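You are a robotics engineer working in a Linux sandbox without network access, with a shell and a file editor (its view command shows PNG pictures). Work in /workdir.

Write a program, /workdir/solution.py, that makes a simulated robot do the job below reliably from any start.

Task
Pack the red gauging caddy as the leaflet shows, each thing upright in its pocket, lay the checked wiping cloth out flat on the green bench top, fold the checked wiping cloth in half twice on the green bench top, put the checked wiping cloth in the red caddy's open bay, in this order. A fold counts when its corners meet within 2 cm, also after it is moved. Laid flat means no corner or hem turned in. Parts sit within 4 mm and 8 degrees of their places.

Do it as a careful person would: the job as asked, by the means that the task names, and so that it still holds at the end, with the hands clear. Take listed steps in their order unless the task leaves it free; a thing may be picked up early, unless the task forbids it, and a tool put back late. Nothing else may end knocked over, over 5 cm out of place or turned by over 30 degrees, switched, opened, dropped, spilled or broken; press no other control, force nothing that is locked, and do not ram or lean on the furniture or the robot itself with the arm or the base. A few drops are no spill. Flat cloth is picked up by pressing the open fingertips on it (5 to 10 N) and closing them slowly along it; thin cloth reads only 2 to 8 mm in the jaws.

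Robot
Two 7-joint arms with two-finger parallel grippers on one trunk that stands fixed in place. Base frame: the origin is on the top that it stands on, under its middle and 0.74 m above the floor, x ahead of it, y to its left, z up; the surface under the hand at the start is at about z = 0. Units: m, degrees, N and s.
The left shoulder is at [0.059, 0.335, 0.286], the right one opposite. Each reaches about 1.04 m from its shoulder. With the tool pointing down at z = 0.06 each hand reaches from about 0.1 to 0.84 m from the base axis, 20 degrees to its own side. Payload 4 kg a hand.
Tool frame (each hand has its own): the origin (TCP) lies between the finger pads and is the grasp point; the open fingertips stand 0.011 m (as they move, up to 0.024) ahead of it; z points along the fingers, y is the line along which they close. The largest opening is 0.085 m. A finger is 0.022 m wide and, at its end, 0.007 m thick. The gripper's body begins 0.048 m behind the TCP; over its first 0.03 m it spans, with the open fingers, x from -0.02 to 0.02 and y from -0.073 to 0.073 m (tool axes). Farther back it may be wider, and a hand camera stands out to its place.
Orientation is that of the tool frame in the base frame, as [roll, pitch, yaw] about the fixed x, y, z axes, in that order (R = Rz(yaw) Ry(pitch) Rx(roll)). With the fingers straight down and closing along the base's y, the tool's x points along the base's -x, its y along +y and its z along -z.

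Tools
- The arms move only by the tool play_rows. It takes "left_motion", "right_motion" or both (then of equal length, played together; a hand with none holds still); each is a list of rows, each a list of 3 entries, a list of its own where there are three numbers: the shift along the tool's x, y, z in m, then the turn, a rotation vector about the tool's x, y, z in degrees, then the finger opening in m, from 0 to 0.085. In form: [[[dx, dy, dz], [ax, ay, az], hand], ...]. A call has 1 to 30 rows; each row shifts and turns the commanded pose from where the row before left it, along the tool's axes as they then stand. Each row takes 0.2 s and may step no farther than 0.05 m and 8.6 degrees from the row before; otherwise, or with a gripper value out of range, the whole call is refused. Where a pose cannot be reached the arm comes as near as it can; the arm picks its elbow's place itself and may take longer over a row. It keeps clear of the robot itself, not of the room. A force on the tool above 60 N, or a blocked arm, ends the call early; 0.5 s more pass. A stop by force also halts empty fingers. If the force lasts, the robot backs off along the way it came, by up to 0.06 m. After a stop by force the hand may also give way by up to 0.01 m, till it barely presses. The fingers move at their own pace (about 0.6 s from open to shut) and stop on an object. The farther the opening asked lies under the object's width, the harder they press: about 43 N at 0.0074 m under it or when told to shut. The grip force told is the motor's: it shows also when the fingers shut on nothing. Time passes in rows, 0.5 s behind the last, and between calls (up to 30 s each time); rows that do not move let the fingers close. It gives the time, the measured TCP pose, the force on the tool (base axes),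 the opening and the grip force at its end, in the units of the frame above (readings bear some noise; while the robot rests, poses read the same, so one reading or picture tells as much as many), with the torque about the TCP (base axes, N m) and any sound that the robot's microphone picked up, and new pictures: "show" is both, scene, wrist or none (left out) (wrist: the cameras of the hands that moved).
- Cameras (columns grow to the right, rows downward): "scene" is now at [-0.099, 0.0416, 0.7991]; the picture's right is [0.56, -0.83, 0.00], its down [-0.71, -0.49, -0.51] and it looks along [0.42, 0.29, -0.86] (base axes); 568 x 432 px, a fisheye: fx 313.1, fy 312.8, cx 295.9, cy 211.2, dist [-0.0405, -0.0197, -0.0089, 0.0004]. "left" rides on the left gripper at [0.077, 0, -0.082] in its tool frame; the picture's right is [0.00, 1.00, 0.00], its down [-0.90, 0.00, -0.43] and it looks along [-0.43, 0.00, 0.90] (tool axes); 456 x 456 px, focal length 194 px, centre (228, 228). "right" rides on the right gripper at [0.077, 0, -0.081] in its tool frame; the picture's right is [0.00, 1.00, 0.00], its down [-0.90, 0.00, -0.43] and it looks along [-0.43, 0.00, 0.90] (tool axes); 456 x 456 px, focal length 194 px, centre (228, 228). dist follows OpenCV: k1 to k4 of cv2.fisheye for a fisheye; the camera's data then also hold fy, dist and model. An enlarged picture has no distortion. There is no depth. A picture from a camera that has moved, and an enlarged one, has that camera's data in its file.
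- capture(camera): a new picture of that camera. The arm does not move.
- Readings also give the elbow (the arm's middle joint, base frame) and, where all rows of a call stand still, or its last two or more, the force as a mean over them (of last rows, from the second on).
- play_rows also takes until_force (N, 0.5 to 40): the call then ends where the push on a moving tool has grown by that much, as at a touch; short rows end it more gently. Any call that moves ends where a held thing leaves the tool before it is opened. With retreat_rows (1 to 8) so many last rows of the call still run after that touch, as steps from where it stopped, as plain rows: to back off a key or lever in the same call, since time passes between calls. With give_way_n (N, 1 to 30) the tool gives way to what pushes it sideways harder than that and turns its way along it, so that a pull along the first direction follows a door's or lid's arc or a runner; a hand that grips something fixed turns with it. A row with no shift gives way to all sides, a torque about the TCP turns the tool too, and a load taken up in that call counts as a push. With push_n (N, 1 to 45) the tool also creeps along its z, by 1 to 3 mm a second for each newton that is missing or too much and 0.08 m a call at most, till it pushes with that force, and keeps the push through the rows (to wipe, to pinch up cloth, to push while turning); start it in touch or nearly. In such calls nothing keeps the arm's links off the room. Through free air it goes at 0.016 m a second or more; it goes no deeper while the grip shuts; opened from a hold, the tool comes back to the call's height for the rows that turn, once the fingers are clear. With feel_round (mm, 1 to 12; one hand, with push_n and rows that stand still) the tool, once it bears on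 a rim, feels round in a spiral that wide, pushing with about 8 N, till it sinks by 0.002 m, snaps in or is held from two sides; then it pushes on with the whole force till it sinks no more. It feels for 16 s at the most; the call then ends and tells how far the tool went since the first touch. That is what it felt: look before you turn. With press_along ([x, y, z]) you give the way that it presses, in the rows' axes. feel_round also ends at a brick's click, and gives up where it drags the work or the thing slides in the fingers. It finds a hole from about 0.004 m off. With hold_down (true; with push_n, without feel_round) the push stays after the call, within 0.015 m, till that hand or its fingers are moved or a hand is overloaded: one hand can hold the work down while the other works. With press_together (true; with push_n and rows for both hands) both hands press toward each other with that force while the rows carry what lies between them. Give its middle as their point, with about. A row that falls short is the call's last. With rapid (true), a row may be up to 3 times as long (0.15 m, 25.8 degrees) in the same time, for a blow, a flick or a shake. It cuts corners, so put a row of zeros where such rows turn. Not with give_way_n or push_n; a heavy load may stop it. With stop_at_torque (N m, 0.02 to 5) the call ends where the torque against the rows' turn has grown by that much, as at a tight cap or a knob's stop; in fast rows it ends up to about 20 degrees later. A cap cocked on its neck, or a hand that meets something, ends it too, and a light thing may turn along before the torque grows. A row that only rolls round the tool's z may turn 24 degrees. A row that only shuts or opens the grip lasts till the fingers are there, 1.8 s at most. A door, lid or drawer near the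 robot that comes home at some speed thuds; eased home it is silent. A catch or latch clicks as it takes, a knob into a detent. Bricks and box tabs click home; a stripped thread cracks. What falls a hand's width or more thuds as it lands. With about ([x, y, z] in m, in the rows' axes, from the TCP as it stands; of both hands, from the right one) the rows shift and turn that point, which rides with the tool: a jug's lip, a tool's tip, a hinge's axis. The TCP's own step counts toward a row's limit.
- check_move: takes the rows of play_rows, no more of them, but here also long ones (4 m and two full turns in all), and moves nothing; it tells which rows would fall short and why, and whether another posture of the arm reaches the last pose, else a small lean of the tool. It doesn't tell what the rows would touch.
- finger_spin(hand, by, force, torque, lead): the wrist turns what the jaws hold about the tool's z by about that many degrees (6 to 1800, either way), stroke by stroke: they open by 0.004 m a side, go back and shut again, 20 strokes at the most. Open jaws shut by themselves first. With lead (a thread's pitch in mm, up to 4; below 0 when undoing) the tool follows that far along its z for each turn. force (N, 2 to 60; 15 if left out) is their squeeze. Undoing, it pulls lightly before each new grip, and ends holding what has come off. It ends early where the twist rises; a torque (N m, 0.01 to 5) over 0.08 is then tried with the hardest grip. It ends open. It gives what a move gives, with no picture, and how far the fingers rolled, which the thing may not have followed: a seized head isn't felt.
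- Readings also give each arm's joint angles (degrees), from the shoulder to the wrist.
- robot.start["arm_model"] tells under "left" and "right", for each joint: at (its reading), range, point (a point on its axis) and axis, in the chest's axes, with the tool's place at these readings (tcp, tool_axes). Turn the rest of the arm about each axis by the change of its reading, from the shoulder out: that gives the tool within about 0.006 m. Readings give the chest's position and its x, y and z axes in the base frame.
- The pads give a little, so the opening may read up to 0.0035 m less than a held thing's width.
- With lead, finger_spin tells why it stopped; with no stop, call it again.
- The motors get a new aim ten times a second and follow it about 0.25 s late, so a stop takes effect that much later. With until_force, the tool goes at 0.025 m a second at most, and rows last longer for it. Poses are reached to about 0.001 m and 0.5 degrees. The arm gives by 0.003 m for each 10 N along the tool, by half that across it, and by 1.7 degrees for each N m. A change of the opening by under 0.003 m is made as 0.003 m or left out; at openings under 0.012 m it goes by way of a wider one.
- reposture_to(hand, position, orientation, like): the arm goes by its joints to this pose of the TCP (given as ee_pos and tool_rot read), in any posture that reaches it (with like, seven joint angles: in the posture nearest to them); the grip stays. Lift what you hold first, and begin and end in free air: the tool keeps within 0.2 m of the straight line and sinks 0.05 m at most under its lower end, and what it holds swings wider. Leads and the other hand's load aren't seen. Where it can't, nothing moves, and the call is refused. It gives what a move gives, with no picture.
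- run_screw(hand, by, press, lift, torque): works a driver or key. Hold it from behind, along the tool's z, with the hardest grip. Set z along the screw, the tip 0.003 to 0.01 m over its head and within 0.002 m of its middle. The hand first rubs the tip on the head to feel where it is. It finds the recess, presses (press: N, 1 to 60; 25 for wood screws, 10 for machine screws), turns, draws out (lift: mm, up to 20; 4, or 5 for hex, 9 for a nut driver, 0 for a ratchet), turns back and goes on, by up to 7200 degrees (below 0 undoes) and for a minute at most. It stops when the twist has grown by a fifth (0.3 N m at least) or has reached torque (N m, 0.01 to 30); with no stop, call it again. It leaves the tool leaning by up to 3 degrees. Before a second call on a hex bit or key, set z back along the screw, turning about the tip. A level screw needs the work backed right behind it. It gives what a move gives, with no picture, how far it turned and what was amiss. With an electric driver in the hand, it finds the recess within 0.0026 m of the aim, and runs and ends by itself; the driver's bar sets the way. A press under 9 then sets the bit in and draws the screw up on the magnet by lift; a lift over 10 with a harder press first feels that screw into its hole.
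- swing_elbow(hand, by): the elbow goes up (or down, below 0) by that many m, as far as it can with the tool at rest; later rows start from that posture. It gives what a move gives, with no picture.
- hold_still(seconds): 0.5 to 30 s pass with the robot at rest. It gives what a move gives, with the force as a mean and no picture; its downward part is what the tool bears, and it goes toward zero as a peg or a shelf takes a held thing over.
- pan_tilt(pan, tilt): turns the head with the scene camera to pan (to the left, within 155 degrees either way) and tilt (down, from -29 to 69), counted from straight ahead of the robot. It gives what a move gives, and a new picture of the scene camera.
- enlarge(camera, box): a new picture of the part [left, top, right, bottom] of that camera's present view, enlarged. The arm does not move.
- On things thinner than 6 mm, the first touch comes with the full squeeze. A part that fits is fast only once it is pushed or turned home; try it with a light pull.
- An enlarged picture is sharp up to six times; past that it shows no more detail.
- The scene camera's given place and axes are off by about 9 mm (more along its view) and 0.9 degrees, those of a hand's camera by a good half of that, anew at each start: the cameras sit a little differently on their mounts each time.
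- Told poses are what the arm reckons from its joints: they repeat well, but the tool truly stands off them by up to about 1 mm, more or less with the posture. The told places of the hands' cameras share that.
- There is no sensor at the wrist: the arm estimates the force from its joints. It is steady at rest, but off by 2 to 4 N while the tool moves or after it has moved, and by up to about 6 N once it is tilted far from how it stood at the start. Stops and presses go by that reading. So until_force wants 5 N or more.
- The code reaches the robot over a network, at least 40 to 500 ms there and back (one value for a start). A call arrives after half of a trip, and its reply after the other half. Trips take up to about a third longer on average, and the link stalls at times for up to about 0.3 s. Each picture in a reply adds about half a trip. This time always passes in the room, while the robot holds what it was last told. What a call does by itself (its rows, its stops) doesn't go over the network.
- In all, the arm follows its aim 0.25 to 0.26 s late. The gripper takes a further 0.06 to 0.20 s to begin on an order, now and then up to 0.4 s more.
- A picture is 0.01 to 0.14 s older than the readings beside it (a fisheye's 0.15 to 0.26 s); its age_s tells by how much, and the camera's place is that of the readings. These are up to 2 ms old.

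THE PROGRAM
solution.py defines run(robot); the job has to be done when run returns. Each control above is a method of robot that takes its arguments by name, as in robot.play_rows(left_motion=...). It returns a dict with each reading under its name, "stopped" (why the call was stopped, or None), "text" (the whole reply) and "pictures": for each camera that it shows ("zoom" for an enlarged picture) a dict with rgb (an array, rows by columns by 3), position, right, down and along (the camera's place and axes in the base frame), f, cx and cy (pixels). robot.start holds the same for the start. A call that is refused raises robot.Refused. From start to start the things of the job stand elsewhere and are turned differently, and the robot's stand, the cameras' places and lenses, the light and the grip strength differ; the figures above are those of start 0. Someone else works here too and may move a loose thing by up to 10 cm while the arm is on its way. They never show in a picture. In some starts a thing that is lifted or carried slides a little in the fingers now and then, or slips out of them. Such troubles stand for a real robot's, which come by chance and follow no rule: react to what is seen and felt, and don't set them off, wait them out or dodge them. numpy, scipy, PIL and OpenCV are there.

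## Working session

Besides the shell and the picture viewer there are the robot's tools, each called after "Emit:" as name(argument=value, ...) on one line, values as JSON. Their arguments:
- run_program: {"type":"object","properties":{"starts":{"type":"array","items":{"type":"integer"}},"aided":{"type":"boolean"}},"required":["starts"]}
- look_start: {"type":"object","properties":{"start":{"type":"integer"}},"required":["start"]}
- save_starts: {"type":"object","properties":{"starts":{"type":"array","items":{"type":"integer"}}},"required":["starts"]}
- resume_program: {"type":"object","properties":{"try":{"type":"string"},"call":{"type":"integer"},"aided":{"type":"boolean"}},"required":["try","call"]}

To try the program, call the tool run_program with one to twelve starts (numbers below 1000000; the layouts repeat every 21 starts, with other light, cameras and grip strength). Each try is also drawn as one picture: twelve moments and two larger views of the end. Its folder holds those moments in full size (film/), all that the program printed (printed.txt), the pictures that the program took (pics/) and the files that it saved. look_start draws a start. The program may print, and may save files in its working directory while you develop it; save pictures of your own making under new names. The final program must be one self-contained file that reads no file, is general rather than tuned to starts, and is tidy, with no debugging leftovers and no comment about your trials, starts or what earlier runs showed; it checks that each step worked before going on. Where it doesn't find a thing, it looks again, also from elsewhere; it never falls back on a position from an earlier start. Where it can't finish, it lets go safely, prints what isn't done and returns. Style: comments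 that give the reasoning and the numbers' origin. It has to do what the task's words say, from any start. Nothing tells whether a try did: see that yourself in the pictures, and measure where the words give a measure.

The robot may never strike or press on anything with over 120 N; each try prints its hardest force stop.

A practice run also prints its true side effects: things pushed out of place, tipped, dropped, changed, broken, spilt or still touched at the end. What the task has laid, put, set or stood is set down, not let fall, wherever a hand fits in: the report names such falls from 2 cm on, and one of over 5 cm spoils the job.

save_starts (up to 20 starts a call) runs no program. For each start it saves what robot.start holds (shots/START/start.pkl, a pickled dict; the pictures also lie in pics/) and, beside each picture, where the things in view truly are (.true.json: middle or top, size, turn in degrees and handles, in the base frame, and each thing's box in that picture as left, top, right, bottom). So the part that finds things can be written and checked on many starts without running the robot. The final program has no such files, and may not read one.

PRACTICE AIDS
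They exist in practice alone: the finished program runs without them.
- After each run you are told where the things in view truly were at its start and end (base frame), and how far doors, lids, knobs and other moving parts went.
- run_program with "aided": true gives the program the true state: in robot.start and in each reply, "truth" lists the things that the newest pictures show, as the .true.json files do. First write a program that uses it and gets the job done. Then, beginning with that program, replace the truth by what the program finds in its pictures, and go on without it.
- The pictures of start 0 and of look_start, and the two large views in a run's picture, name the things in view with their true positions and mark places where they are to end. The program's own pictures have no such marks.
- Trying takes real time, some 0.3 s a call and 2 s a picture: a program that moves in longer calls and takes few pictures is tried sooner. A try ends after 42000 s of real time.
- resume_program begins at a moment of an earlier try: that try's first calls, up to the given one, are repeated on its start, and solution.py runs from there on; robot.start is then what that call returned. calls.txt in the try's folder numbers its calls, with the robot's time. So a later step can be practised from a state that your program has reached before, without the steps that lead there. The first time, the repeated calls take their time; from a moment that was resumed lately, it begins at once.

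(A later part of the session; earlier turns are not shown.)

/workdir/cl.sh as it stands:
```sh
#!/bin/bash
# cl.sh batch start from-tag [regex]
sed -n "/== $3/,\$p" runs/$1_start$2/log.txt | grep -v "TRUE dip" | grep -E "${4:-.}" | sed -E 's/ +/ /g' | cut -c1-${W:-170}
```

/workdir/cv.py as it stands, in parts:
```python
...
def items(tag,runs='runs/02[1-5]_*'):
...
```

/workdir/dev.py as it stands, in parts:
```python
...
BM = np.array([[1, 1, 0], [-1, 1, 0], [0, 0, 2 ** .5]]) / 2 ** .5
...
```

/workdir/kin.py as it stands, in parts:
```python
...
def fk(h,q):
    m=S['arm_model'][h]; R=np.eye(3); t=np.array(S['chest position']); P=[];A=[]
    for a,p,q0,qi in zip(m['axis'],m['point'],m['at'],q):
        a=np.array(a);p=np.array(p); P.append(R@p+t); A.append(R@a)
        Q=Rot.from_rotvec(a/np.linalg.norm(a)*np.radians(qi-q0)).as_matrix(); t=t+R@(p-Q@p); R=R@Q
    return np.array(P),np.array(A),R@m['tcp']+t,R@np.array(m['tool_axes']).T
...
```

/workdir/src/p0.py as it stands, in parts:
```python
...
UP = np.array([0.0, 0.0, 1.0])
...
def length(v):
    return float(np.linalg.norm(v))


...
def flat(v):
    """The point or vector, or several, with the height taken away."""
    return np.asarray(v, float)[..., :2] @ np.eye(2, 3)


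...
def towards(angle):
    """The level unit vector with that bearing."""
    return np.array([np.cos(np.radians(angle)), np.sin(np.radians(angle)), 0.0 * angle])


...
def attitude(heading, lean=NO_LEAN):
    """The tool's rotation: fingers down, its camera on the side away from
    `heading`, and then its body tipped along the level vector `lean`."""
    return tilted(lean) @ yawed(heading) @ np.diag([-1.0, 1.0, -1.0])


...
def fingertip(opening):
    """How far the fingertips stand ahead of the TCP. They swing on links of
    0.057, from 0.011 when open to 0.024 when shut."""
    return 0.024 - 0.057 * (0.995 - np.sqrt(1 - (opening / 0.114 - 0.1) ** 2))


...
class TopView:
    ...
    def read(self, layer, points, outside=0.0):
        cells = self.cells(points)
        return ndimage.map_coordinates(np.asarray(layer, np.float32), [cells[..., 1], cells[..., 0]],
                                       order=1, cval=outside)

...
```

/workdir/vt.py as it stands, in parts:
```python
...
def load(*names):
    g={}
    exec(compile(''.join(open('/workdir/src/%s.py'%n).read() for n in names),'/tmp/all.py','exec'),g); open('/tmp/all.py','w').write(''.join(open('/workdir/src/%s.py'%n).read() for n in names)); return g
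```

```bash
cd /workdir; ls runs
```

```text
003_start8
004_start9
005_start1
006_start0
006_start11
006_start15
006_start7
007_start0
007_start1
007_start10
007_start11
007_start15
007_start2
007_start7
007_start8
008_start0
008_start11
008_start15
008_start2
008_start7
008_start8
009_start0
009_start1
009_start11
009_start15
009_start17
009_start8
010_start0
010_start1
010_start10
010_start11
010_start2
010_start7
010_start8
010_start9
011_start0
011_start1
011_start10
011_start11
011_start2
011_start7
011_start8
011_start9
012_start0
012_start1
012_start10
012_start11
012_start2
012_start7
012_start8
012_start9
013_start0
014_start0
015_start0
015_start1
015_start10
015_start11
015_start12
015_start2
015_start4
015_start5
015_start6
015_start7
015_start8
015_start9
016_start0
016_start1
016_start11
016_start12
016_start13
016_start14
016_start2
016_start4
016_start6
016_start7
016_start8
016_start9
017_start4
018_start4
019_start0
019_start1
019_start10
019_start11
019_start12
019_start13
019_start4
019_start5
019_start6
019_start7
019_start8
019_start9
020_start0
020_start1
020_start10
020_start11
020_start12
020_start13
020_start4
020_start5
020_start6
020_start7
020_start8
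020_start9
021_start0
021_start1
021_start10
021_start11
021_start12
021_start13
021_start4
021_start5
021_start6
021_start7
021_start8
021_start9
022_start0
022_start1
022_start12
022_start14
022_start16
022_start2
022_start4
022_start5
022_start6
022_start7
022_start8
022_start9
023_start21
023_start22
023_start23
023_start24
023_start25
023_start26
023_start27
023_start28
023_start29
023_start30
023_start31
023_start32
024_start33
024_start34
024_start35
024_start36
024_start37
024_start38
024_start39
024_start40
024_start41
024_start42
024_start43
024_start44
025_start45
025_start46
025_start47
025_start48
025_start49
025_start50
025_start51
025_start52
025_start53
025_start54
025_start55
025_start56
026_start57
026_start58
026_start59
026_start60
026_start61
026_start62
026_start63
026_start64
026_start65
026_start66
026_start67
026_start68
028_start43
028_start50
028_start69
028_start70
028_start71
028_start72
028_start73
028_start74
028_start75
028_start76
028_start77
028_start78
```

```bash
cd /workdir; for s in 69 72 73 76 77 78; do echo "--- $s"; grep VAR runs/028_start$s/log.txt; W=200 ./cl.sh 028 $s fold_once "CL (both|seen|gripped|END)|hem|pinch|overhang" | tail -22 | grep -E "hem|pinch|PAIRS|SPREAD|overhang" | cut -c1-170; done
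```

```text
--- 69
  0.0 VAR 0 0.015 (0.03, 0.008)
391.9 pinch left 922,145,0 w 4.3
391.9 hem left sides [1 1] pinch - true middle -13.4,-2.0 hem len 310
410.5 pinch right 650,82,0 w 4.3
410.5 hem right sides [1 1] pinch - true middle 8.8,-1.5 hem len 319
414.1 CL both PAIRS 2-1 -7,-23 3-0 -8,-40 len 311 957,-1,16 651,-61,7 648,-85,9 955,-42,21 open 0.13 top 0.17
419.3 CL both PAIRS 2-1 -4,-17 3-0 -4,-10 len 318 950,30,1 635,-17,1 634,-35,10 948,20,3 open 0.5 top 0.031
421.6 CL both PAIRS 2-1 -3,-18 3-0 -4,-10 len 318 950,29,1 635,-17,1 635,-35,10 948,18,3 open 0.51 top 0.031
430.8 CL seen PAIRS 2-1 -3,-18 3-0 -4,-10 len 318 950,29,1 635,-17,1 635,-35,10 948,18,3 open 0.51 top 0.031
448.7 CL seen PAIRS 2-1 -3,-18 3-0 11,-10 len 300 794,306,-30 803,14,1 821,12,9 804,317,-18 open 0.51 top 0.017
459.3 overhang 758,294,2 w 3.1 True
459.3 CL gripped PAIRS 2-1 -3,-18 3-0 25,-8 len 301 794,301,2 803,14,1 821,12,9 801,326,15 open 0.52 top 0.017
475.2 CL seen SPREAD 28 (01 21 02 25 03 28 12 18 13 28 23 25) 805,6,21 804,13,1 821,9,2 811,-13,1 open 0.25 top 0.041
491.5 CL seen SPREAD 37 (01 28 02 37 03 35 12 17 13 28 23 25) 772,308,20 769,303,-7 772,317,-16 795,313,-7 open 0.26 top 0.041
502.6 overhang 723,295,4 w 4.1 True
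502.6 CL gripped SPREAD 30 (01 23 02 26 03 30 12 16 13 27 23 26) 776,308,20 768,305,-1 769,321,-2 794,313,-4 open 0.26 top 0.041
524.4 CL END SPREAD 31 (01 24 02 16 03 8 12 19 13 31 23 22) 536,69,5 516,82,11 521,64,8 543,66,7 open 0.28 top 0.035
--- 72
  0.0 VAR 10 0.022 (0.03, 0.008)
381.1 pinch left 918,153,0 w 2.3
381.1 hem left sides [1 1] pinch - true middle -15.3,-1.2 hem len 309
397.6 pinch right 649,80,0 w 2.1
397.6 hem right sides [1 1] pinch - true middle 9.1,-2.6 hem len 318
401.1 CL both PAIRS 2-1 -0,-30 3-0 -9,-32 len 309 959,-3,15 649,-49,4 653,-79,4 955,-35,17 open 0.12 top 0.168
406.1 CL both PAIRS 2-1 -3,-18 3-0 -2,-10 len 319 951,28,1 635,-17,1 635,-35,9 950,17,3 open 0.51 top 0.023
408.4 CL both PAIRS 2-1 -2,-18 3-0 -2,-10 len 318 951,26,1 636,-19,1 636,-37,9 950,16,3 open 0.52 top 0.026
417.6 CL seen PAIRS 2-1 -2,-18 3-0 -2,-10 len 318 951,26,1 636,-19,1 636,-37,9 950,16,3 open 0.52 top 0.026
433.4 CL seen PAIRS 2-1 -2,-18 3-0 8,-10 len 302 798,310,-30 811,15,1 829,14,9 808,318,-22 open 0.52 top 0.017
448.5 overhang 763,294,2 w 3.6 True
448.5 CL gripped PAIRS 2-1 -2,-18 3-0 25,-7 len 303 800,305,-2 811,15,1 829,14,9 805,330,10 open 0.52 top 0.017
463.4 CL seen SPREAD 37 (01 21 02 23 03 37 12 17 13 23 23 23) 815,23,20 811,13,1 828,12,4 817,-8,1 open 0.27 top 0.037
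479.2 CL seen SPREAD 40 (01 30 02 36 03 40 12 17 13 26 23 25) 762,313,15 774,303,-10 776,318,-17 797,313,-3 open 0.27 top 0.038
490.1 overhang 730,295,4 w 4.0 True
490.1 CL gripped SPREAD 41 (01 27 02 32 03 41 12 15 13 23 23 20) 767,310,23 776,307,-2 781,321,-4 799,313,-3 open 0.27 top 0.037
510.8 CL END SPREAD 26 (01 19 02 6 03 13 12 19 13 26 23 19) 535,62,5 525,76,12 530,58,7 548,64,6 open 0.26 top 0.034
--- 73
  0.0 VAR 1 0.022 (0.045, 0.008)
349.1 pinch left 923,142,0 w 3.3
349.1 hem left sides [1 1] pinch - true middle -13.5,-1.7 hem len 310
364.0 pinch right 648,84,0 w 4.5
364.0 hem right sides [1 1] pinch - true middle 8.5,-1.4 hem len 319
421.1 pinch left 935,125,0 w 3.3
421.1 hem left sides [1 1] pinch - true middle -11.3,-2.8 hem len 312
443.6 pinch right 656,96,0 w 2.7
443.6 hem right sides [1 1] pinch - true middle 5.8,-0.8 hem len 316
447.1 CL both PAIRS 2-1 -2,-26 3-0 -15,-32 len 308 956,3,17 650,-66,4 653,-92,13 948,-32,21 open 0.14 top 0.171
452.6 CL both PAIRS 2-1 -10,-1 3-0 -8,-16 len 317 955,58,1 648,-20,1 639,-23,11 950,41,2 open 0.52 top 0.027
454.7 CL both PAIRS 2-1 -9,-1 3-0 -7,-16 len 317 955,58,1 648,-21,1 640,-23,12 951,40,2 open 0.53 top 0.029
463.6 CL seen PAIRS 2-1 -9,-1 3-0 -7,-16 len 317 955,58,1 648,-21,1 640,-23,12 951,40,2 open 0.53 top 0.029
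478.5 CL seen PAIRS 2-1 -10,-0 3-0 10,-17 len 302 784,309,-35 822,21,1 823,11,12 800,321,-18 open 0.52 top 0.017
--- 76
  0.0 VAR 9 0.015 (0.045, 0.008)
375.9 pinch left 918,156,0 w 2.7
375.9 hem left sides [1 1] pinch - true middle -14.9,-2.8 hem len 308
397.4 pinch right 648,84,0 w 2.4
397.4 hem right sides [1 1] pinch - true middle 7.6,-1.1 hem len 319
400.9 CL both PAIRS 2-1 1,-44 3-0 -1,-42 len 309 955,3,15 650,-52,6 659,-95,9 961,-39,27 open 0.13 top 0.171
406.6 CL both PAIRS 2-1 -3,-12 3-0 0,-6 len 318 950,43,1 639,-15,1 638,-27,9 951,37,3 open 0.51 top 0.026
408.9 CL both PAIRS 2-1 -2,-12 3-0 1,-7 len 317 949,42,1 639,-16,1 639,-28,10 951,36,3 open 0.52 top 0.018
418.4 CL seen PAIRS 2-1 -2,-12 3-0 1,-7 len 317 949,42,1 639,-16,1 639,-28,10 951,36,3 open 0.52 top 0.018
434.3 CL seen PAIRS 2-1 -2,-11 3-0 7,-6 len 301 797,309,-27 813,14,1 824,13,10 803,316,-23 open 0.51 top 0.018
448.9 overhang 758,293,2 w 3.6 True
448.9 CL gripped PAIRS 2-1 -2,-12 3-0 20,-4 len 306 793,309,0 813,14,1 825,13,10 795,329,2 open 0.5 top 0.017
464.0 CL seen SPREAD 26 (01 21 02 26 03 25 12 11 13 9 23 8) 810,25,18 814,13,1 824,10,3 817,6,3 open 0.28 top 0.032
479.4 CL seen SPREAD 25 (01 18 02 25 03 18 12 11 13 9 23 9) 782,308,11 784,309,-7 788,319,-11 791,313,-4 open 0.26 top 0.027
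489.0 overhang 728,295,4 w 3.9 True
489.0 CL gripped SPREAD 20 (01 18 02 20 03 15 12 14 13 12 23 8) 783,308,14 783,310,-4 788,322,2 791,315,4 open 0.27 top 0.027
509.6 CL END SPREAD 17 (01 11 02 10 03 11 12 17 13 16 23 4) 525,74,5 527,81,12 532,66,6 535,69,5 open 0.28 top 0.034
--- 77
  0.0 VAR 11 0.028 (0.045, 0.008)
454.1 pinch left 923,133,0 w 2.2
454.1 hem left sides [1 1] pinch - true middle -15.2,-3.2 hem len 311
479.3 pinch right 650,83,0 w 3.0
479.3 hem right sides [1 1] pinch - true middle 4.3,-2.9 hem len 316
484.0 CL both PAIRS 2-1 0,-36 3-0 -10,-36 len 305 950,15,15 647,-54,11 655,-90,12 948,-23,24 open 0.14 top 0.17
489.8 CL both PAIRS 2-1 -6,-12 3-0 -13,-1 len 313 952,54,1 643,-12,1 639,-25,10 940,50,3 open 0.51 top 0.028
492.2 CL both PAIRS 2-1 -6,-13 3-0 -6,-6 len 316 952,54,1 643,-13,1 641,-27,11 948,47,3 open 0.53 top 0.027
501.5 CL seen PAIRS 2-1 -6,-13 3-0 -6,-6 len 316 952,54,1 643,-13,1 641,-27,11 948,47,3 open 0.53 top 0.027
518.7 CL seen PAIRS 2-1 -5,-12 3-0 12,-7 len 302 791,308,-30 810,16,1 823,11,11 798,320,-16 open 0.52 top 0.017
529.5 overhang 754,293,2 w 3.3 True
529.5 CL gripped PAIRS 2-1 -5,-12 3-0 26,-9 len 299 792,298,0 810,16,1 823,11,11 799,325,11 open 0.52 top 0.017
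545.6 CL seen SPREAD 30 (01 21 02 23 03 30 12 15 13 23 23 13) 812,23,21 808,19,1 822,13,3 820,-0,3 open 0.26 top 0.038
562.3 CL seen SPREAD 40 (01 29 02 35 03 40 12 15 13 23 23 13) 760,312,19 768,304,-8 776,316,-12 788,315,-9 open 0.26 top 0.033
573.7 overhang 730,294,4 w 4.1 True
573.7 CL gripped SPREAD 27 (01 24 02 21 03 27 12 17 13 25 23 13) 769,308,26 767,306,2 776,319,9 788,317,9 open 0.26 top 0.033
595.0 CL END SPREAD 26 (01 20 02 8 03 7 12 18 13 26 23 13) 535,64,5 523,78,12 528,62,8 541,60,7 open 0.26 top 0.035
--- 78
  0.0 VAR 4 0.022 (0.03, 0.008)
415.1 pinch left 921,135,0 w 4.3
415.1 hem left sides [1 1] pinch - true middle -13.9,-1.4 hem len 312
436.8 pinch right 647,85,0 w 2.3
436.8 hem right sides [1 1] pinch - true middle 8.8,-1.3 hem len 318
440.3 CL both PAIRS 2-1 -11,-40 3-0 -9,-29 len 310 955,1,17 649,-42,8 645,-83,11 951,-29,19 open 0.15 top 0.17
445.3 CL both PAIRS 2-1 -6,-16 3-0 -5,-12 len 320 951,35,1 636,-20,1 634,-37,1 948,22,2 open 0.52 top 0.026
447.6 CL both PAIRS 2-1 -5,-17 3-0 -4,-11 len 319 950,33,1 636,-20,1 634,-37,1 948,21,2 open 0.53 top 0.027
456.8 CL seen PAIRS 2-1 -5,-17 3-0 -4,-11 len 319 950,33,1 636,-20,1 634,-37,1 948,21,2 open 0.53 top 0.027
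472.8 CL seen PAIRS 2-1 -5,-17 3-0 11,-12 len 302 796,307,-28 808,13,1 825,9,1 808,318,-14 open 0.52 top 0.017
482.7 overhang 759,295,2 w 3.3 True
482.7 CL gripped PAIRS 2-1 -6,-16 3-0 23,-11 len 303 795,301,-1 808,13,1 824,8,1 805,325,12 open 0.52 top 0.017
498.4 CL seen SPREAD 30 (01 22 02 24 03 30 12 18 13 22 23 10) 815,23,21 807,18,1 824,13,1 823,3,1 open 0.27 top 0.035
513.9 CL seen SPREAD 46 (01 34 02 45 03 46 12 16 13 20 23 13) 758,317,18 773,303,-10 776,313,-23 788,315,-17 open 0.26 top 0.035
523.9 overhang 727,296,4 w 4.0 True
523.9 CL gripped SPREAD 36 (01 31 02 36 03 35 12 16 13 21 23 13) 769,314,26 773,306,-4 774,321,-9 786,323,-4 open 0.27 top 0.035
544.7 CL END SPREAD 28 (01 22 02 8 03 8 12 17 13 28 23 13) 531,60,5 524,80,12 529,64,12 538,56,7 open 0.27 top 0.034
```

```bash
cd /workdir; cat kin.py; python - <<'E'
import pickle,glob,numpy as np
np.set_printoptions(precision=3,suppress=True,linewidth=200)
s=pickle.load(open(sorted(glob.glob('shots/*/start.pkl'))[0],'rb'))
for h in('left','right'):
    m=s['arm_model'][h]
    for k,v in m.items():
        if isinstance(v,list) and isinstance(v[0],dict):
            for j in v: print(h,j)
        else: print(h,k,v)
E
grep -h SHORT runs/028_start74/log.txt | head -5; grep -h -E "SHORT|#" runs/028_start70/log.txt | tail -12 | cut -c1-200
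```

```text
import pickle,numpy as np
from scipy.spatial.transform import Rotation as Rot
np.set_printoptions(precision=3,suppress=True,linewidth=200)
S=pickle.load(open('/workdir/shots/4/start.pkl','rb')); BM=np.array([[1,1,0],[-1,1,0],[0,0,2**.5]])/2**.5
def fk(h,q):
    m=S['arm_model'][h]; R=np.eye(3); t=np.array(S['chest position']); P=[];A=[]
    for a,p,q0,qi in zip(m['axis'],m['point'],m['at'],q):
        a=np.array(a);p=np.array(p); P.append(R@p+t); A.append(R@a)
        Q=Rot.from_rotvec(a/np.linalg.norm(a)*np.radians(qi-q0)).as_matrix(); t=t+R@(p-Q@p); R=R@Q
    return np.array(P),np.array(A),R@m['tcp']+t,R@np.array(m['tool_axes']).T
if __name__=='__main__':
    for h,q in [('right',[80.3,66.0,52.4,46.0,-46.8,43.9,-0.1]),('right',[78.0,90.0,64.0,2.0,-40.3,55.6,-38.2]),('left',[-42.7,64.8,-11.9,49.7,11.7,66.4,-12.5]),('right',[68.7,60.0,12.6,46.1,2.6,37.4,-21.6]),('right',[78.7,80.9,21.7,12.5,1.0,40,0]),('right',[49.4,68.9,-54.8,43.5,-101.0,-54.4,130.8])]:
        P,A,t,R=fk(h,q); print(h,'elbow',P[3]@BM.T,'wrist',P[5]@BM.T,'dist',np.linalg.norm(P[5]-P[1]).round(3),'tcp',t@BM.T,'z',R[:,2]@BM.T,'x',R[:,0]@BM.T)
left at [-9.29, 20.43, 29.67, 94.25, -10.75, 68.17, -138.54]
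left range [[-175.0, 175.0], [-126.0, 126.0], [-175.0, 175.0], [2.0, 145.0], [-175.0, 175.0], [-117.0, 117.0], [-175.0, 175.0]]
left point [[0.06, 0.33, -0.1283], [0.0591, 0.3353, 0.0], [0.1306, 0.3534, 0.1972], [0.2069, 0.3603, 0.3932], [0.3558, 0.4833, 0.3146], [0.4296, 0.5483, 0.2752], [0.4297, 0.5481, 0.1078]]
left axis [[0.0, 0.0, -1.0], [-0.1614, 0.9869, 0.0], [0.3445, 0.0563, 0.9371], [-0.5981, 0.7826, 0.1728], [0.6961, 0.6141, -0.3719], [-0.6617, 0.7498, -0.0003], [0.0001, -0.0003, -1.0]]
left slides [False, False, False, False, False, False, False]
left tcp [0.4298, 0.548, -0.0343]
left tool_axes [[-1.0, 0.0006, -0.0001], [0.0006, 1.0, -0.0003], [0.0001, -0.0003, -1.0]]
right at [51.34, 27.46, 0.5, 77.87, -0.24, 74.64, 129.11]
right range [[-175.0, 175.0], [-126.0, 126.0], [-175.0, 175.0], [2.0, 145.0], [-175.0, 175.0], [-117.0, 117.0], [-175.0, 175.0]]
right point [[0.06, -0.33, -0.1283], [0.0642, -0.3334, 0.0], [0.1298, -0.2616, 0.1867], [0.1854, -0.1818, 0.3734], [0.3074, -0.0219, 0.3182], [0.3718, 0.0574, 0.2902], [0.3718, 0.0576, 0.1228]]
right axis [[0.0, 0.0, 1.0], [-0.7809, 0.6247, 0.0], [-0.2881, -0.3601, -0.8873], [-0.776, 0.6307, -0.004], [-0.6091, -0.7477, 0.2644], [-0.7753, 0.6316, 0.0], [-0.0004, -0.0004, 1.0]]
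right slides [False, False, False, False, False, False, False]
right tcp [0.3718, 0.0576, -0.0193]
right tool_axes [[-1.0, 0.001, -0.0004], [0.001, 1.0, 0.0004], [0.0004, 0.0004, -1.0]]
290.5    SHORT left 1.5,-22.8,-1.9 [-175.5, -49.4, -89.0, 73.0, -50.8, 101.4, 16.3]
292.7    SHORT left -66.6,-10.8,-1.3 [-175.6, -49.4, -89.3, 72.3, -50.9, 101.5, 16.2]
295.5    SHORT left -48.7,-14.1,168.4 [-175.4, -59.0, -87.5, 77.4, -59.8, 97.9, 3.5]
297.0    SHORT left -35.7,-12.9,157.4 [-175.2, -61.6, -92.6, 80.6, -61.9, 91.2, -5.0]
300.0    SHORT left -23.8,-10.7,118.7 [-175.4, -74.3, -83.6, 81.7, -75.2, 97.2, -9.7]
462.5    #282 left  495.0,597.9,12.1 w 85.2 F [ 0.  -0.2  1. ] stopped in row 1 (left hand): the force on the tool changed by as much
470.1 see #287 area 0.95 mid 785,117,0 edge 290.2 byaw 45.0 edge err 10.2
480.1    #293 left  537.3,760.6,25.3 w 37.6 F [1.6 1.3 0.8] stopped in row 1 (left hand): the force on the tool changed by as much
487.7    SHORT right 9.6,-25.4,11.4 [85.3, 33.2, 17.0, 89.5, 4.0, 18.5, -20.1]
489.1    SHORT right -36.9,-100.0,125.1 [85.2, 33.4, 16.9, 89.4, 3.9, 18.4, -20.1]
491.7    SHORT right -93.5,-188.9,166.3 [85.2, 33.3, 17.0, 89.4, 3.9, 18.4, -20.1]
492.7    SHORT right -93.5,-188.9,207.3 [85.2, 33.3, 17.0, 89.4, 3.9, 18.4, -20.1]
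493.7    SHORT right -93.5,-188.9,222.3 [85.2, 33.3, 17.0, 89.4, 3.9, 18.4, -20.1]
504.0    SHORT right -0.1,-0.3,-14.2 [85.1, 31.7, 16.8, 87.6, 4.2, 21.7, -19.7]
514.3    #310 left  561.9,742.2,26.0 w 12.4 F [ 1.3 -0.5  0.3] stopped in row 1 (left hand): the force on the tool changed by as much
525.0    #315 left  430.2,517.7,26.0 w 12.4 F [0.4 0.5 0.7] stopped in row 1 (left hand): the force on the tool changed by as much
531.6 see #320 area 0.87 mid 782,139,0 edge 290.3 byaw 45.0 edge err 10.3
```

```bash
cd /workdir; python kin.py; python - <<'E'
from kin import *
for h,q in [('right',[85.3,33.2,17,89.5,4,18.5,-20.1]),('right',[65,40,25,85,-30,35,13]),('left',[-175.5,-49.4,-89,73,-50.8,101.4,16.3])]:
    P,A,t,R=fk(h,q); print(h,'sh',P[1]@BM.T,'elbow',P[3]@BM.T,'wrist',P[5]@BM.T,'dist',np.linalg.norm(P[5]-P[1]).round(3),'tcp',t@BM.T,'z',R[:,2]@BM.T,'x',R[:,0]@BM.T, 'elbow xy',P[3])
E
grep -n -i "reposture\|joint\|elbow" runs/028_start70/calls.txt | head; sed -n 290,300p runs/028_start70/calls.txt | cut -c1-250; ls runs/028_start70 | head -20
```

```text
right elbow [ 0.129 -0.059  0.452] wrist [ 0.44  -0.053  0.41 ] dist 0.68 tcp [ 0.636 -0.052  0.171] z [ 0.633  0.003 -0.774] x [0.774 0.002 0.633]
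right elbow [ 0.167 -0.054  0.28 ] wrist [0.434 0.111 0.269] dist 0.735 tcp [0.634 0.112 0.033] z [ 0.645  0.003 -0.764] x [0.764 0.009 0.645]
left elbow [0.656 0.181 0.466] wrist [0.937 0.114 0.342] dist 0.668 tcp [0.937 0.113 0.032] z [ 0.    -0.001 -1.   ] x [1.    0.006 0.   ]
right elbow [ 0.145 -0.134  0.495] wrist [ 0.437 -0.053  0.411] dist 0.678 tcp [ 0.632 -0.05   0.171] z [ 0.629  0.01  -0.777] x [0.777 0.013 0.629]
right elbow [ 0.158 -0.05   0.35 ] wrist [0.429 0.108 0.334] dist 0.731 tcp [0.666 0.153 0.139] z [ 0.765  0.145 -0.627] x [0.446 0.583 0.679]
right elbow [ 0.199 -0.254  0.442] wrist [ 0.44  -0.055  0.413] dist 0.682 tcp [ 0.638 -0.052  0.174] z [ 0.637  0.008 -0.771] x [0.771 0.006 0.637]
right sh [-0.188 -0.28   0.286] elbow [-0.01  -0.13   0.637] wrist [ 0.239 -0.031  0.473] dist 0.529 tcp [0.437 0.016 0.241] z [ 0.641  0.151 -0.752] x [0.735 0.16  0.659] elbow xy [ 0.085 -0.099  0.637]
right sh [-0.189 -0.281  0.286] elbow [ 0.067 -0.188  0.606] wrist [ 0.333 -0.226  0.443] dist 0.548 tcp [ 0.466 -0.212  0.164] z [ 0.427  0.046 -0.903] x [ 0.902 -0.088  0.423] elbow xy [ 0.181 -0.086  0.606]
left sh [0.271 0.187 0.286] elbow [ 0.477 -0.063  0.555] wrist [0.752 0.079 0.614] dist 0.591 tcp [0.753 0.079 0.304] z [ 0.005  0.003 -1.   ] x [0.979 0.204 0.005] elbow xy [0.382 0.293 0.555]
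290 475.0 s enlarge
291 477.2 s play_rows
292 478.4 s play_rows
293 480.1 s play_rows
294 482.7 s play_rows
295 487.7 s play_rows
296 489.1 s play_rows
297 489.4 s capture
298 489.9 s enlarge
299 491.7 s play_rows
300 492.7 s play_rows
calls.txt
data.jsonl
film
film.png
log.txt
p005_scene.png
p006_scene.png
p007_sceneZ.png
p009_right.png
p010_rightZ.png
p012_right.png
p013_rightZ.png
p015_right.png
p016_rightZ.png
p019_left.png
p020_leftZ.png
p022_left.png
p023_leftZ.png
p025_left.png
p026_leftZ.png
```

```bash
cd /workdir; cat > ik.py <<'E'
from kin import *
from scipy.optimize import least_squares
exec(open('/workdir/src/p0.py').read())
np.set_printoptions(precision=3,suppress=True,linewidth=200)
def uv(u,v,z=0): return np.array([u,v,z])@BM
def ik(h,p,R,like,w=1e-4,fix=None):
    like=np.array(like,float)
    def f(q):
        P,A,t,Q=fk(h,q); e=[(t-p)*1000,Rot.from_matrix(Q@R.T).as_rotvec(degrees=True)*5,(q-like)*w*100]
        if fix is not None: e.append([(q[2]-fix)*10])
        return np.concatenate(e)
    r=least_squares(f,like); P,A,t,Q=fk(h,r.x); return r.x,P,length(t-p)
def seg(a,b,c):
    s=np.clip((c-a)@(b-a)/((b-a)@(b-a)),0,1); return length(a+s*(b-a)-c)
def pole(P): return min(seg(flat(P[i]),flat(P[j]),np.array([-.02,0,0])) for i,j in((1,3),(3,5)))
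def fingers_at(point, rot, opening=0.0): return point - rot[:, 2] * fingertip(opening) + UP * 0.011 * abs(rot[2, 0])
if __name__=='__main__':
  for back,lean in((.28,43),(.2,38),(.12,43),(0,43)):
    R=attitude(58+180,-towards(58)*lean); p=fingers_at(uv(.648,.085),R)-R[:,2]*back
    q,P,e=ik('right',p,R,[65,40,25,85,-30,35,13]); print(back,lean,'nearest',q.round(0),'pole %.3f'%pole(P))
    q=[75,50,0,60,0,30,-20]
    for j3 in(-20,0,20,40):
        q,P,e=ik('right',p,R,q,fix=j3); print('   ',q.round(0),'elbow',P[3]@BM.T,'pole %.3f'%pole(P),'e %.3f'%e)
E
python ik.py
```

```text
0.28 43 nearest [ 97.  38.  34.  89. -26.  17.   3.] pole 0.081
    [ 64.  37. -20.  87.  62.  27. -68.] elbow [ 0.05  -0.197  0.622] pole 0.195 e 0.000
    [ 77.  35.  -0.  88.  40.  20. -52.] elbow [ 0.02  -0.153  0.628] pole 0.158 e 0.000
    [ 89.  36.  20.  88.   4.  16. -23.] elbow [-0.007 -0.107  0.624] pole 0.115 e 0.000
    [100.  40.  40.  89. -37.  19.  12.] elbow [-0.031 -0.056  0.607] pole 0.066 e 0.000
0.2 38 nearest [ 89.  50.  31.  70. -26.  29.   1.] pole 0.093
    [ 64.  50. -20.  68.  47.  34. -47.] elbow [ 0.113 -0.176  0.559] pole 0.221 e 0.000
    [ 74.  48.  -0.  69.  21.  28. -31.] elbow [ 0.085 -0.13   0.568] pole 0.174 e 0.000
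    [ 84.  49.  20.  69. -10.  27. -10.] elbow [ 0.06  -0.082  0.562] pole 0.122 e 0.000
    [ 93.  52.  40.  70. -39.  32.  10.] elbow [ 0.039 -0.033  0.542] pole 0.071 e 0.000
0.12 43 nearest [ 86.  59.  28.  68. -32.  16.   5.] pole 0.108
    [ 64.  59. -20.  67.  68.  26. -66.] elbow [ 0.15  -0.164  0.506] pole 0.222 e 0.000
    [ 73.  57.  -0.  68.  38.  17. -48.] elbow [ 0.121 -0.114  0.516] pole 0.177 e 0.000
    [ 83.  58.  20.  68. -13.  15.  -9.] elbow [ 0.094 -0.062  0.51 ] pole 0.127 e 0.000
    [ 92.  61.  40.  69. -55.  21.  21.] elbow [ 0.069 -0.011  0.484] pole 0.078 e 0.000
0 43 nearest [ 80.  77.  31.  41. -31.  25.  -3.] pole 0.140
    [ 66.  77. -20.  39.  54.  28. -45.] elbow [ 0.194 -0.135  0.38 ] pole 0.213 e 0.000
    [ 72.  76.  -0.  40.  23.  24. -32.] elbow [ 0.176 -0.098  0.389] pole 0.186 e 0.000
    [ 77.  76.  20.  41. -12.  23. -12.] elbow [ 0.158 -0.061  0.384] pole 0.156 e 0.000
    [ 83.  79.  40.  41. -45.  27.   4.] elbow [ 0.139 -0.028  0.364] pole 0.127 e 0.000
```

```bash
cd /workdir; sed -n 1,40p runs/026_start57/log.txt | cut -c1-200; grep -n "def m1\|def fold1" -A45 lib6.py lib5.py e17.py | cut -c1-220 | head -90
```

```text
 25.1 calibrate [_ _ _] (251.5,394.0,0.0 y46.1) [0.004 0.004 0.008 0.008 0.008 0.008] -> [3.5,1.2,-9.3,6.3,-3.5,-2.2 (268.6,373.3,0.0 y44.8) 0.9925]
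 44.0 calibrate [_ _ _] (268.6,373.3,0.0 y44.8) [0.004 0.004 0.008 0.008 0.008 0.008] -> [6.5,0.0,-11.0,3.4,-4.0,0.7 (267.5,374.1,0.0 y45.5) 0.9978]
 44.0 calibrate [_] (267.5,374.1,0.0 y45.5) [0.006 0.006 0.012 0.012 0.012 0.012] True -> [7.7,-1.8,-3.7,7.9,19.4,10.3 (267.5,374.1,0.0 y45.5) 1]
 53.0 survey [('bottle', '-0.4,-2.0'), ('p tape', '1.6,-1.2'), ('te tub', '0.9,-1.0'), ('weight', '1.6,0.4'), (' torch', '1.9,-0.4'), ('bottle', '3.1,0.2'), ('te tub', '2.8,0.3'), ('ometer', '1.9,0.3'
 53.0    check ['row 8, 9, 10, 11, 12, 13, 14 (row 8: the arm would meet the other arm; short by 0.005 m and 1.0 degrees; another posture of the arm reaches the last pose)']
 53.0    check ['row 8, 9, 10, 11, 12, 13, 14 (row 8: the arm would meet the other arm; short by 0.003 m and 1.0 degrees; another posture of the arm reaches the last pose)']
 53.0    check ['row 8, 9, 10, 11, 12, 13, 14 (row 8: the arm would meet the other arm; short by 0.005 m and 1.0 degrees; another posture of the arm reaches the last pose)']
 53.0 plan 0 -> [<dip bottle 154.1,-138.8,0.0> G(left tip42 sl7 tilt15 105>180 m11.9)]
 63.8 confirm True err before 3.1,0.2 after -0.7,0.2
 69.5    #40 left  150.0,-135.7,65.6 w 59.2 F [ 1.   0.1 -0.1] None
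 73.0    TRUE dip bottle 151.0,-139.0,48.0 > 150.0,-139.0,157.0 tilt 1 yaw 76.0 foot 0.11
 73.0 take <dip bottle 150.3,-138.8,0.0> G(left tip42 sl7 tilt15 105>180 m11.9) -> True
 77.9    TRUE dip bottle 144.0,283.0,48.0 > 409.0,330.0,156.0 tilt 0 yaw 151.0 foot 0.109
 77.9    TRUE dip bottle 409.0,330.0,156.0 > 144.0,283.0,48.0 tilt 0 yaw -111.0 foot 0.0
 77.9    TRUE dip bottle 144.0,283.0,48.0 > 410.0,330.0,156.0 tilt 0 yaw 151.0 foot 0.109
 77.9    TRUE dip bottle 410.0,330.0,156.0 > 144.0,283.0,48.0 tilt 0 yaw -111.0 foot 0.0
 77.9    TRUE dip bottle 144.0,283.0,48.0 > 409.0,330.0,156.0 tilt 0 yaw 151.0 foot 0.108
 77.9 locate_caddy (267.5,374.1,0.0 y45.5) 0 0.015 -> [(267.5,373.0,0.0 y45.5) 0.4364]
 77.9   held w 45.5 aim 407.7,328.7,69.9
 79.8    TRUE dip bottle 409.0,330.0,156.0 > 144.0,283.0,48.0 tilt 0 yaw -111.0 foot 0.0
 79.8    TRUE dip bottle 144.0,283.0,48.0 > 410.0,329.0,102.0 tilt 0 yaw 151.0 foot 0.054
 82.7    TRUE dip bottle 410.0,329.0,102.0 > 144.0,283.0,48.0 tilt 0 yaw -111.0 foot 0.0
 82.7    TRUE dip bottle 144.0,283.0,48.0 > 411.0,329.0,56.0 tilt 0 yaw 151.0 foot 0.008
 82.7    #47 left  407.7,328.5,74.2 w 45.5 F [0.3 0.  0.9] stopped in row 3 (left hand): the force on the tool changed by as much as was asked; the commanded pose now lies on the row's line, as far al
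 90.2    TRUE dip bottle 411.0,329.0,56.0 > 144.0,283.0,48.0 tilt 0 yaw -111.0 foot 0.0
 90.2    TRUE dip bottle 144.0,283.0,48.0 > 412.0,327.0,56.0 tilt 1 yaw 151.0 foot 0.008
 90.2    #48 left feel 409.2,327.1,74.2 w 45.5 F [-0.2 -0.4  0.9] stopped in row 3 (left hand): it sank and bears again, or is held from two sides; the commanded pose is now the measured one
107.5    TRUE dip bottle 412.0,327.0,56.0 > 144.0,283.0,48.0 tilt 0 yaw -111.0 foot 0.0
107.5    TRUE dip bottle 144.0,283.0,48.0 > 409.0,327.0,56.0 tilt 2 yaw 155.0 foot 0.008
107.5    TRUE gauging caddy 269.0,375.0,19.0 > 267.0,375.0,19.0 tilt 0 yaw -135.0 foot 0.0
107.5    #49 left feel 405.3,326.5,74.6 w 45.5 F [10.1  6.6  7.1] None
107.5 put_in G(left tip42 sl7 tilt15 105>180 m11.9) 0 -> True
109.4    TRUE dip bottle 409.0,327.0,56.0 > 144.0,283.0,48.0 tilt 0 yaw -111.0 foot 0.0
109.4    TRUE dip bottle 144.0,283.0,48.0 > 410.0,328.0,56.0 tilt 0 yaw 157.0 foot 0.008
111.1    TRUE dip bottle 410.0,328.0,56.0 > 144.0,283.0,48.0 tilt 0 yaw -111.0 foot 0.0
111.1    TRUE dip bottle 144.0,283.0,48.0 > 410.0,328.0,56.0 tilt 0 yaw 157.0 foot 0.008
112.2    TRUE dip bottle 410.0,328.0,56.0 > 144.0,283.0,48.0 tilt 0 yaw -111.0 foot 0.0
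112.2    TRUE dip bottle 144.0,283.0,48.0 > 410.0,328.0,56.0 tilt 0 yaw 157.0 foot 0.008
112.2    TRUE dip bottle 410.0,328.0,56.0 > 144.0,283.0,48.0 tilt 0 yaw -111.0 foot 0.0
112.2    TRUE dip bottle 144.0,283.0,48.0 > 410.0,328.0,56.0 tilt 0 yaw 157.0 foot 0.008
```

```bash
cd /workdir; for d in runs/02[2-5]_*; do echo "$d $(grep -i -E 'pinch|M1' $d/log.txt | grep -v -i 'flap' | tail -4 | cut -c1-110 | tr '\n' '|')"; done | sed -E 's/ +/ /g' | cut -c1-330 | head -14; grep -n "pinch" e17.py | head
```

```text
runs/022_start0 M1 pr 642,70,0 lean 38|M1 2-1:6,-7,11 3-0:8,-4,3 0.53 0.017|
runs/022_start1 M1 pr 642,70,0 lean 39|M1 2-1:5,-7,8 3-0:8,-5,3 0.53 0.017|
runs/022_start12 
runs/022_start14 
runs/022_start16 M1 pr 647,75,0 lean 42|M1 2-1:6,-8,11 3-0:6,-12,3 0.53 0.017|
runs/022_start2 
runs/022_start4 M1 pr 643,72,0 lean 38|M1 2-1:10,-5,10 3-0:9,-2,3 0.53 0.017|
runs/022_start5 M1 pr 646,74,0 lean 41|M1 2-1:9,-7,10 3-0:9,-9,2 0.53 0.016|
runs/022_start6 M1 pr 645,70,0 lean 39|M1 2-1:20,-25,13 3-0:5,-10,3 0.51 0.018|
runs/022_start7 M1 pr 644,70,0 lean 39|M1 2-1:8,-5,11 3-0:10,-3,3 0.53 0.017|
runs/022_start8 M1 pr 641,75,0 lean 40|M1 2-1:10,-3,12 3-0:9,-2,3 0.52 0.018|
runs/022_start9 M1 pr 643,73,0 lean 38|M1 2-1:21,-7,7 3-0:15,-5,1 0.53 0.016|
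runs/023_start21 M1 pr 643,71,0 lean 40|M1 2-1:22,-3,9 3-0:13,-5,2 0.53 0.028|
runs/023_start22 M1 pr 643,70,0 lean 39|M1 2-1:5,-5,12 3-0:5,-3,3 0.52 0.017|
21:    need(min(r['left_grip_width'],r['right_grip_width'])>0.0013,'pinch')
```

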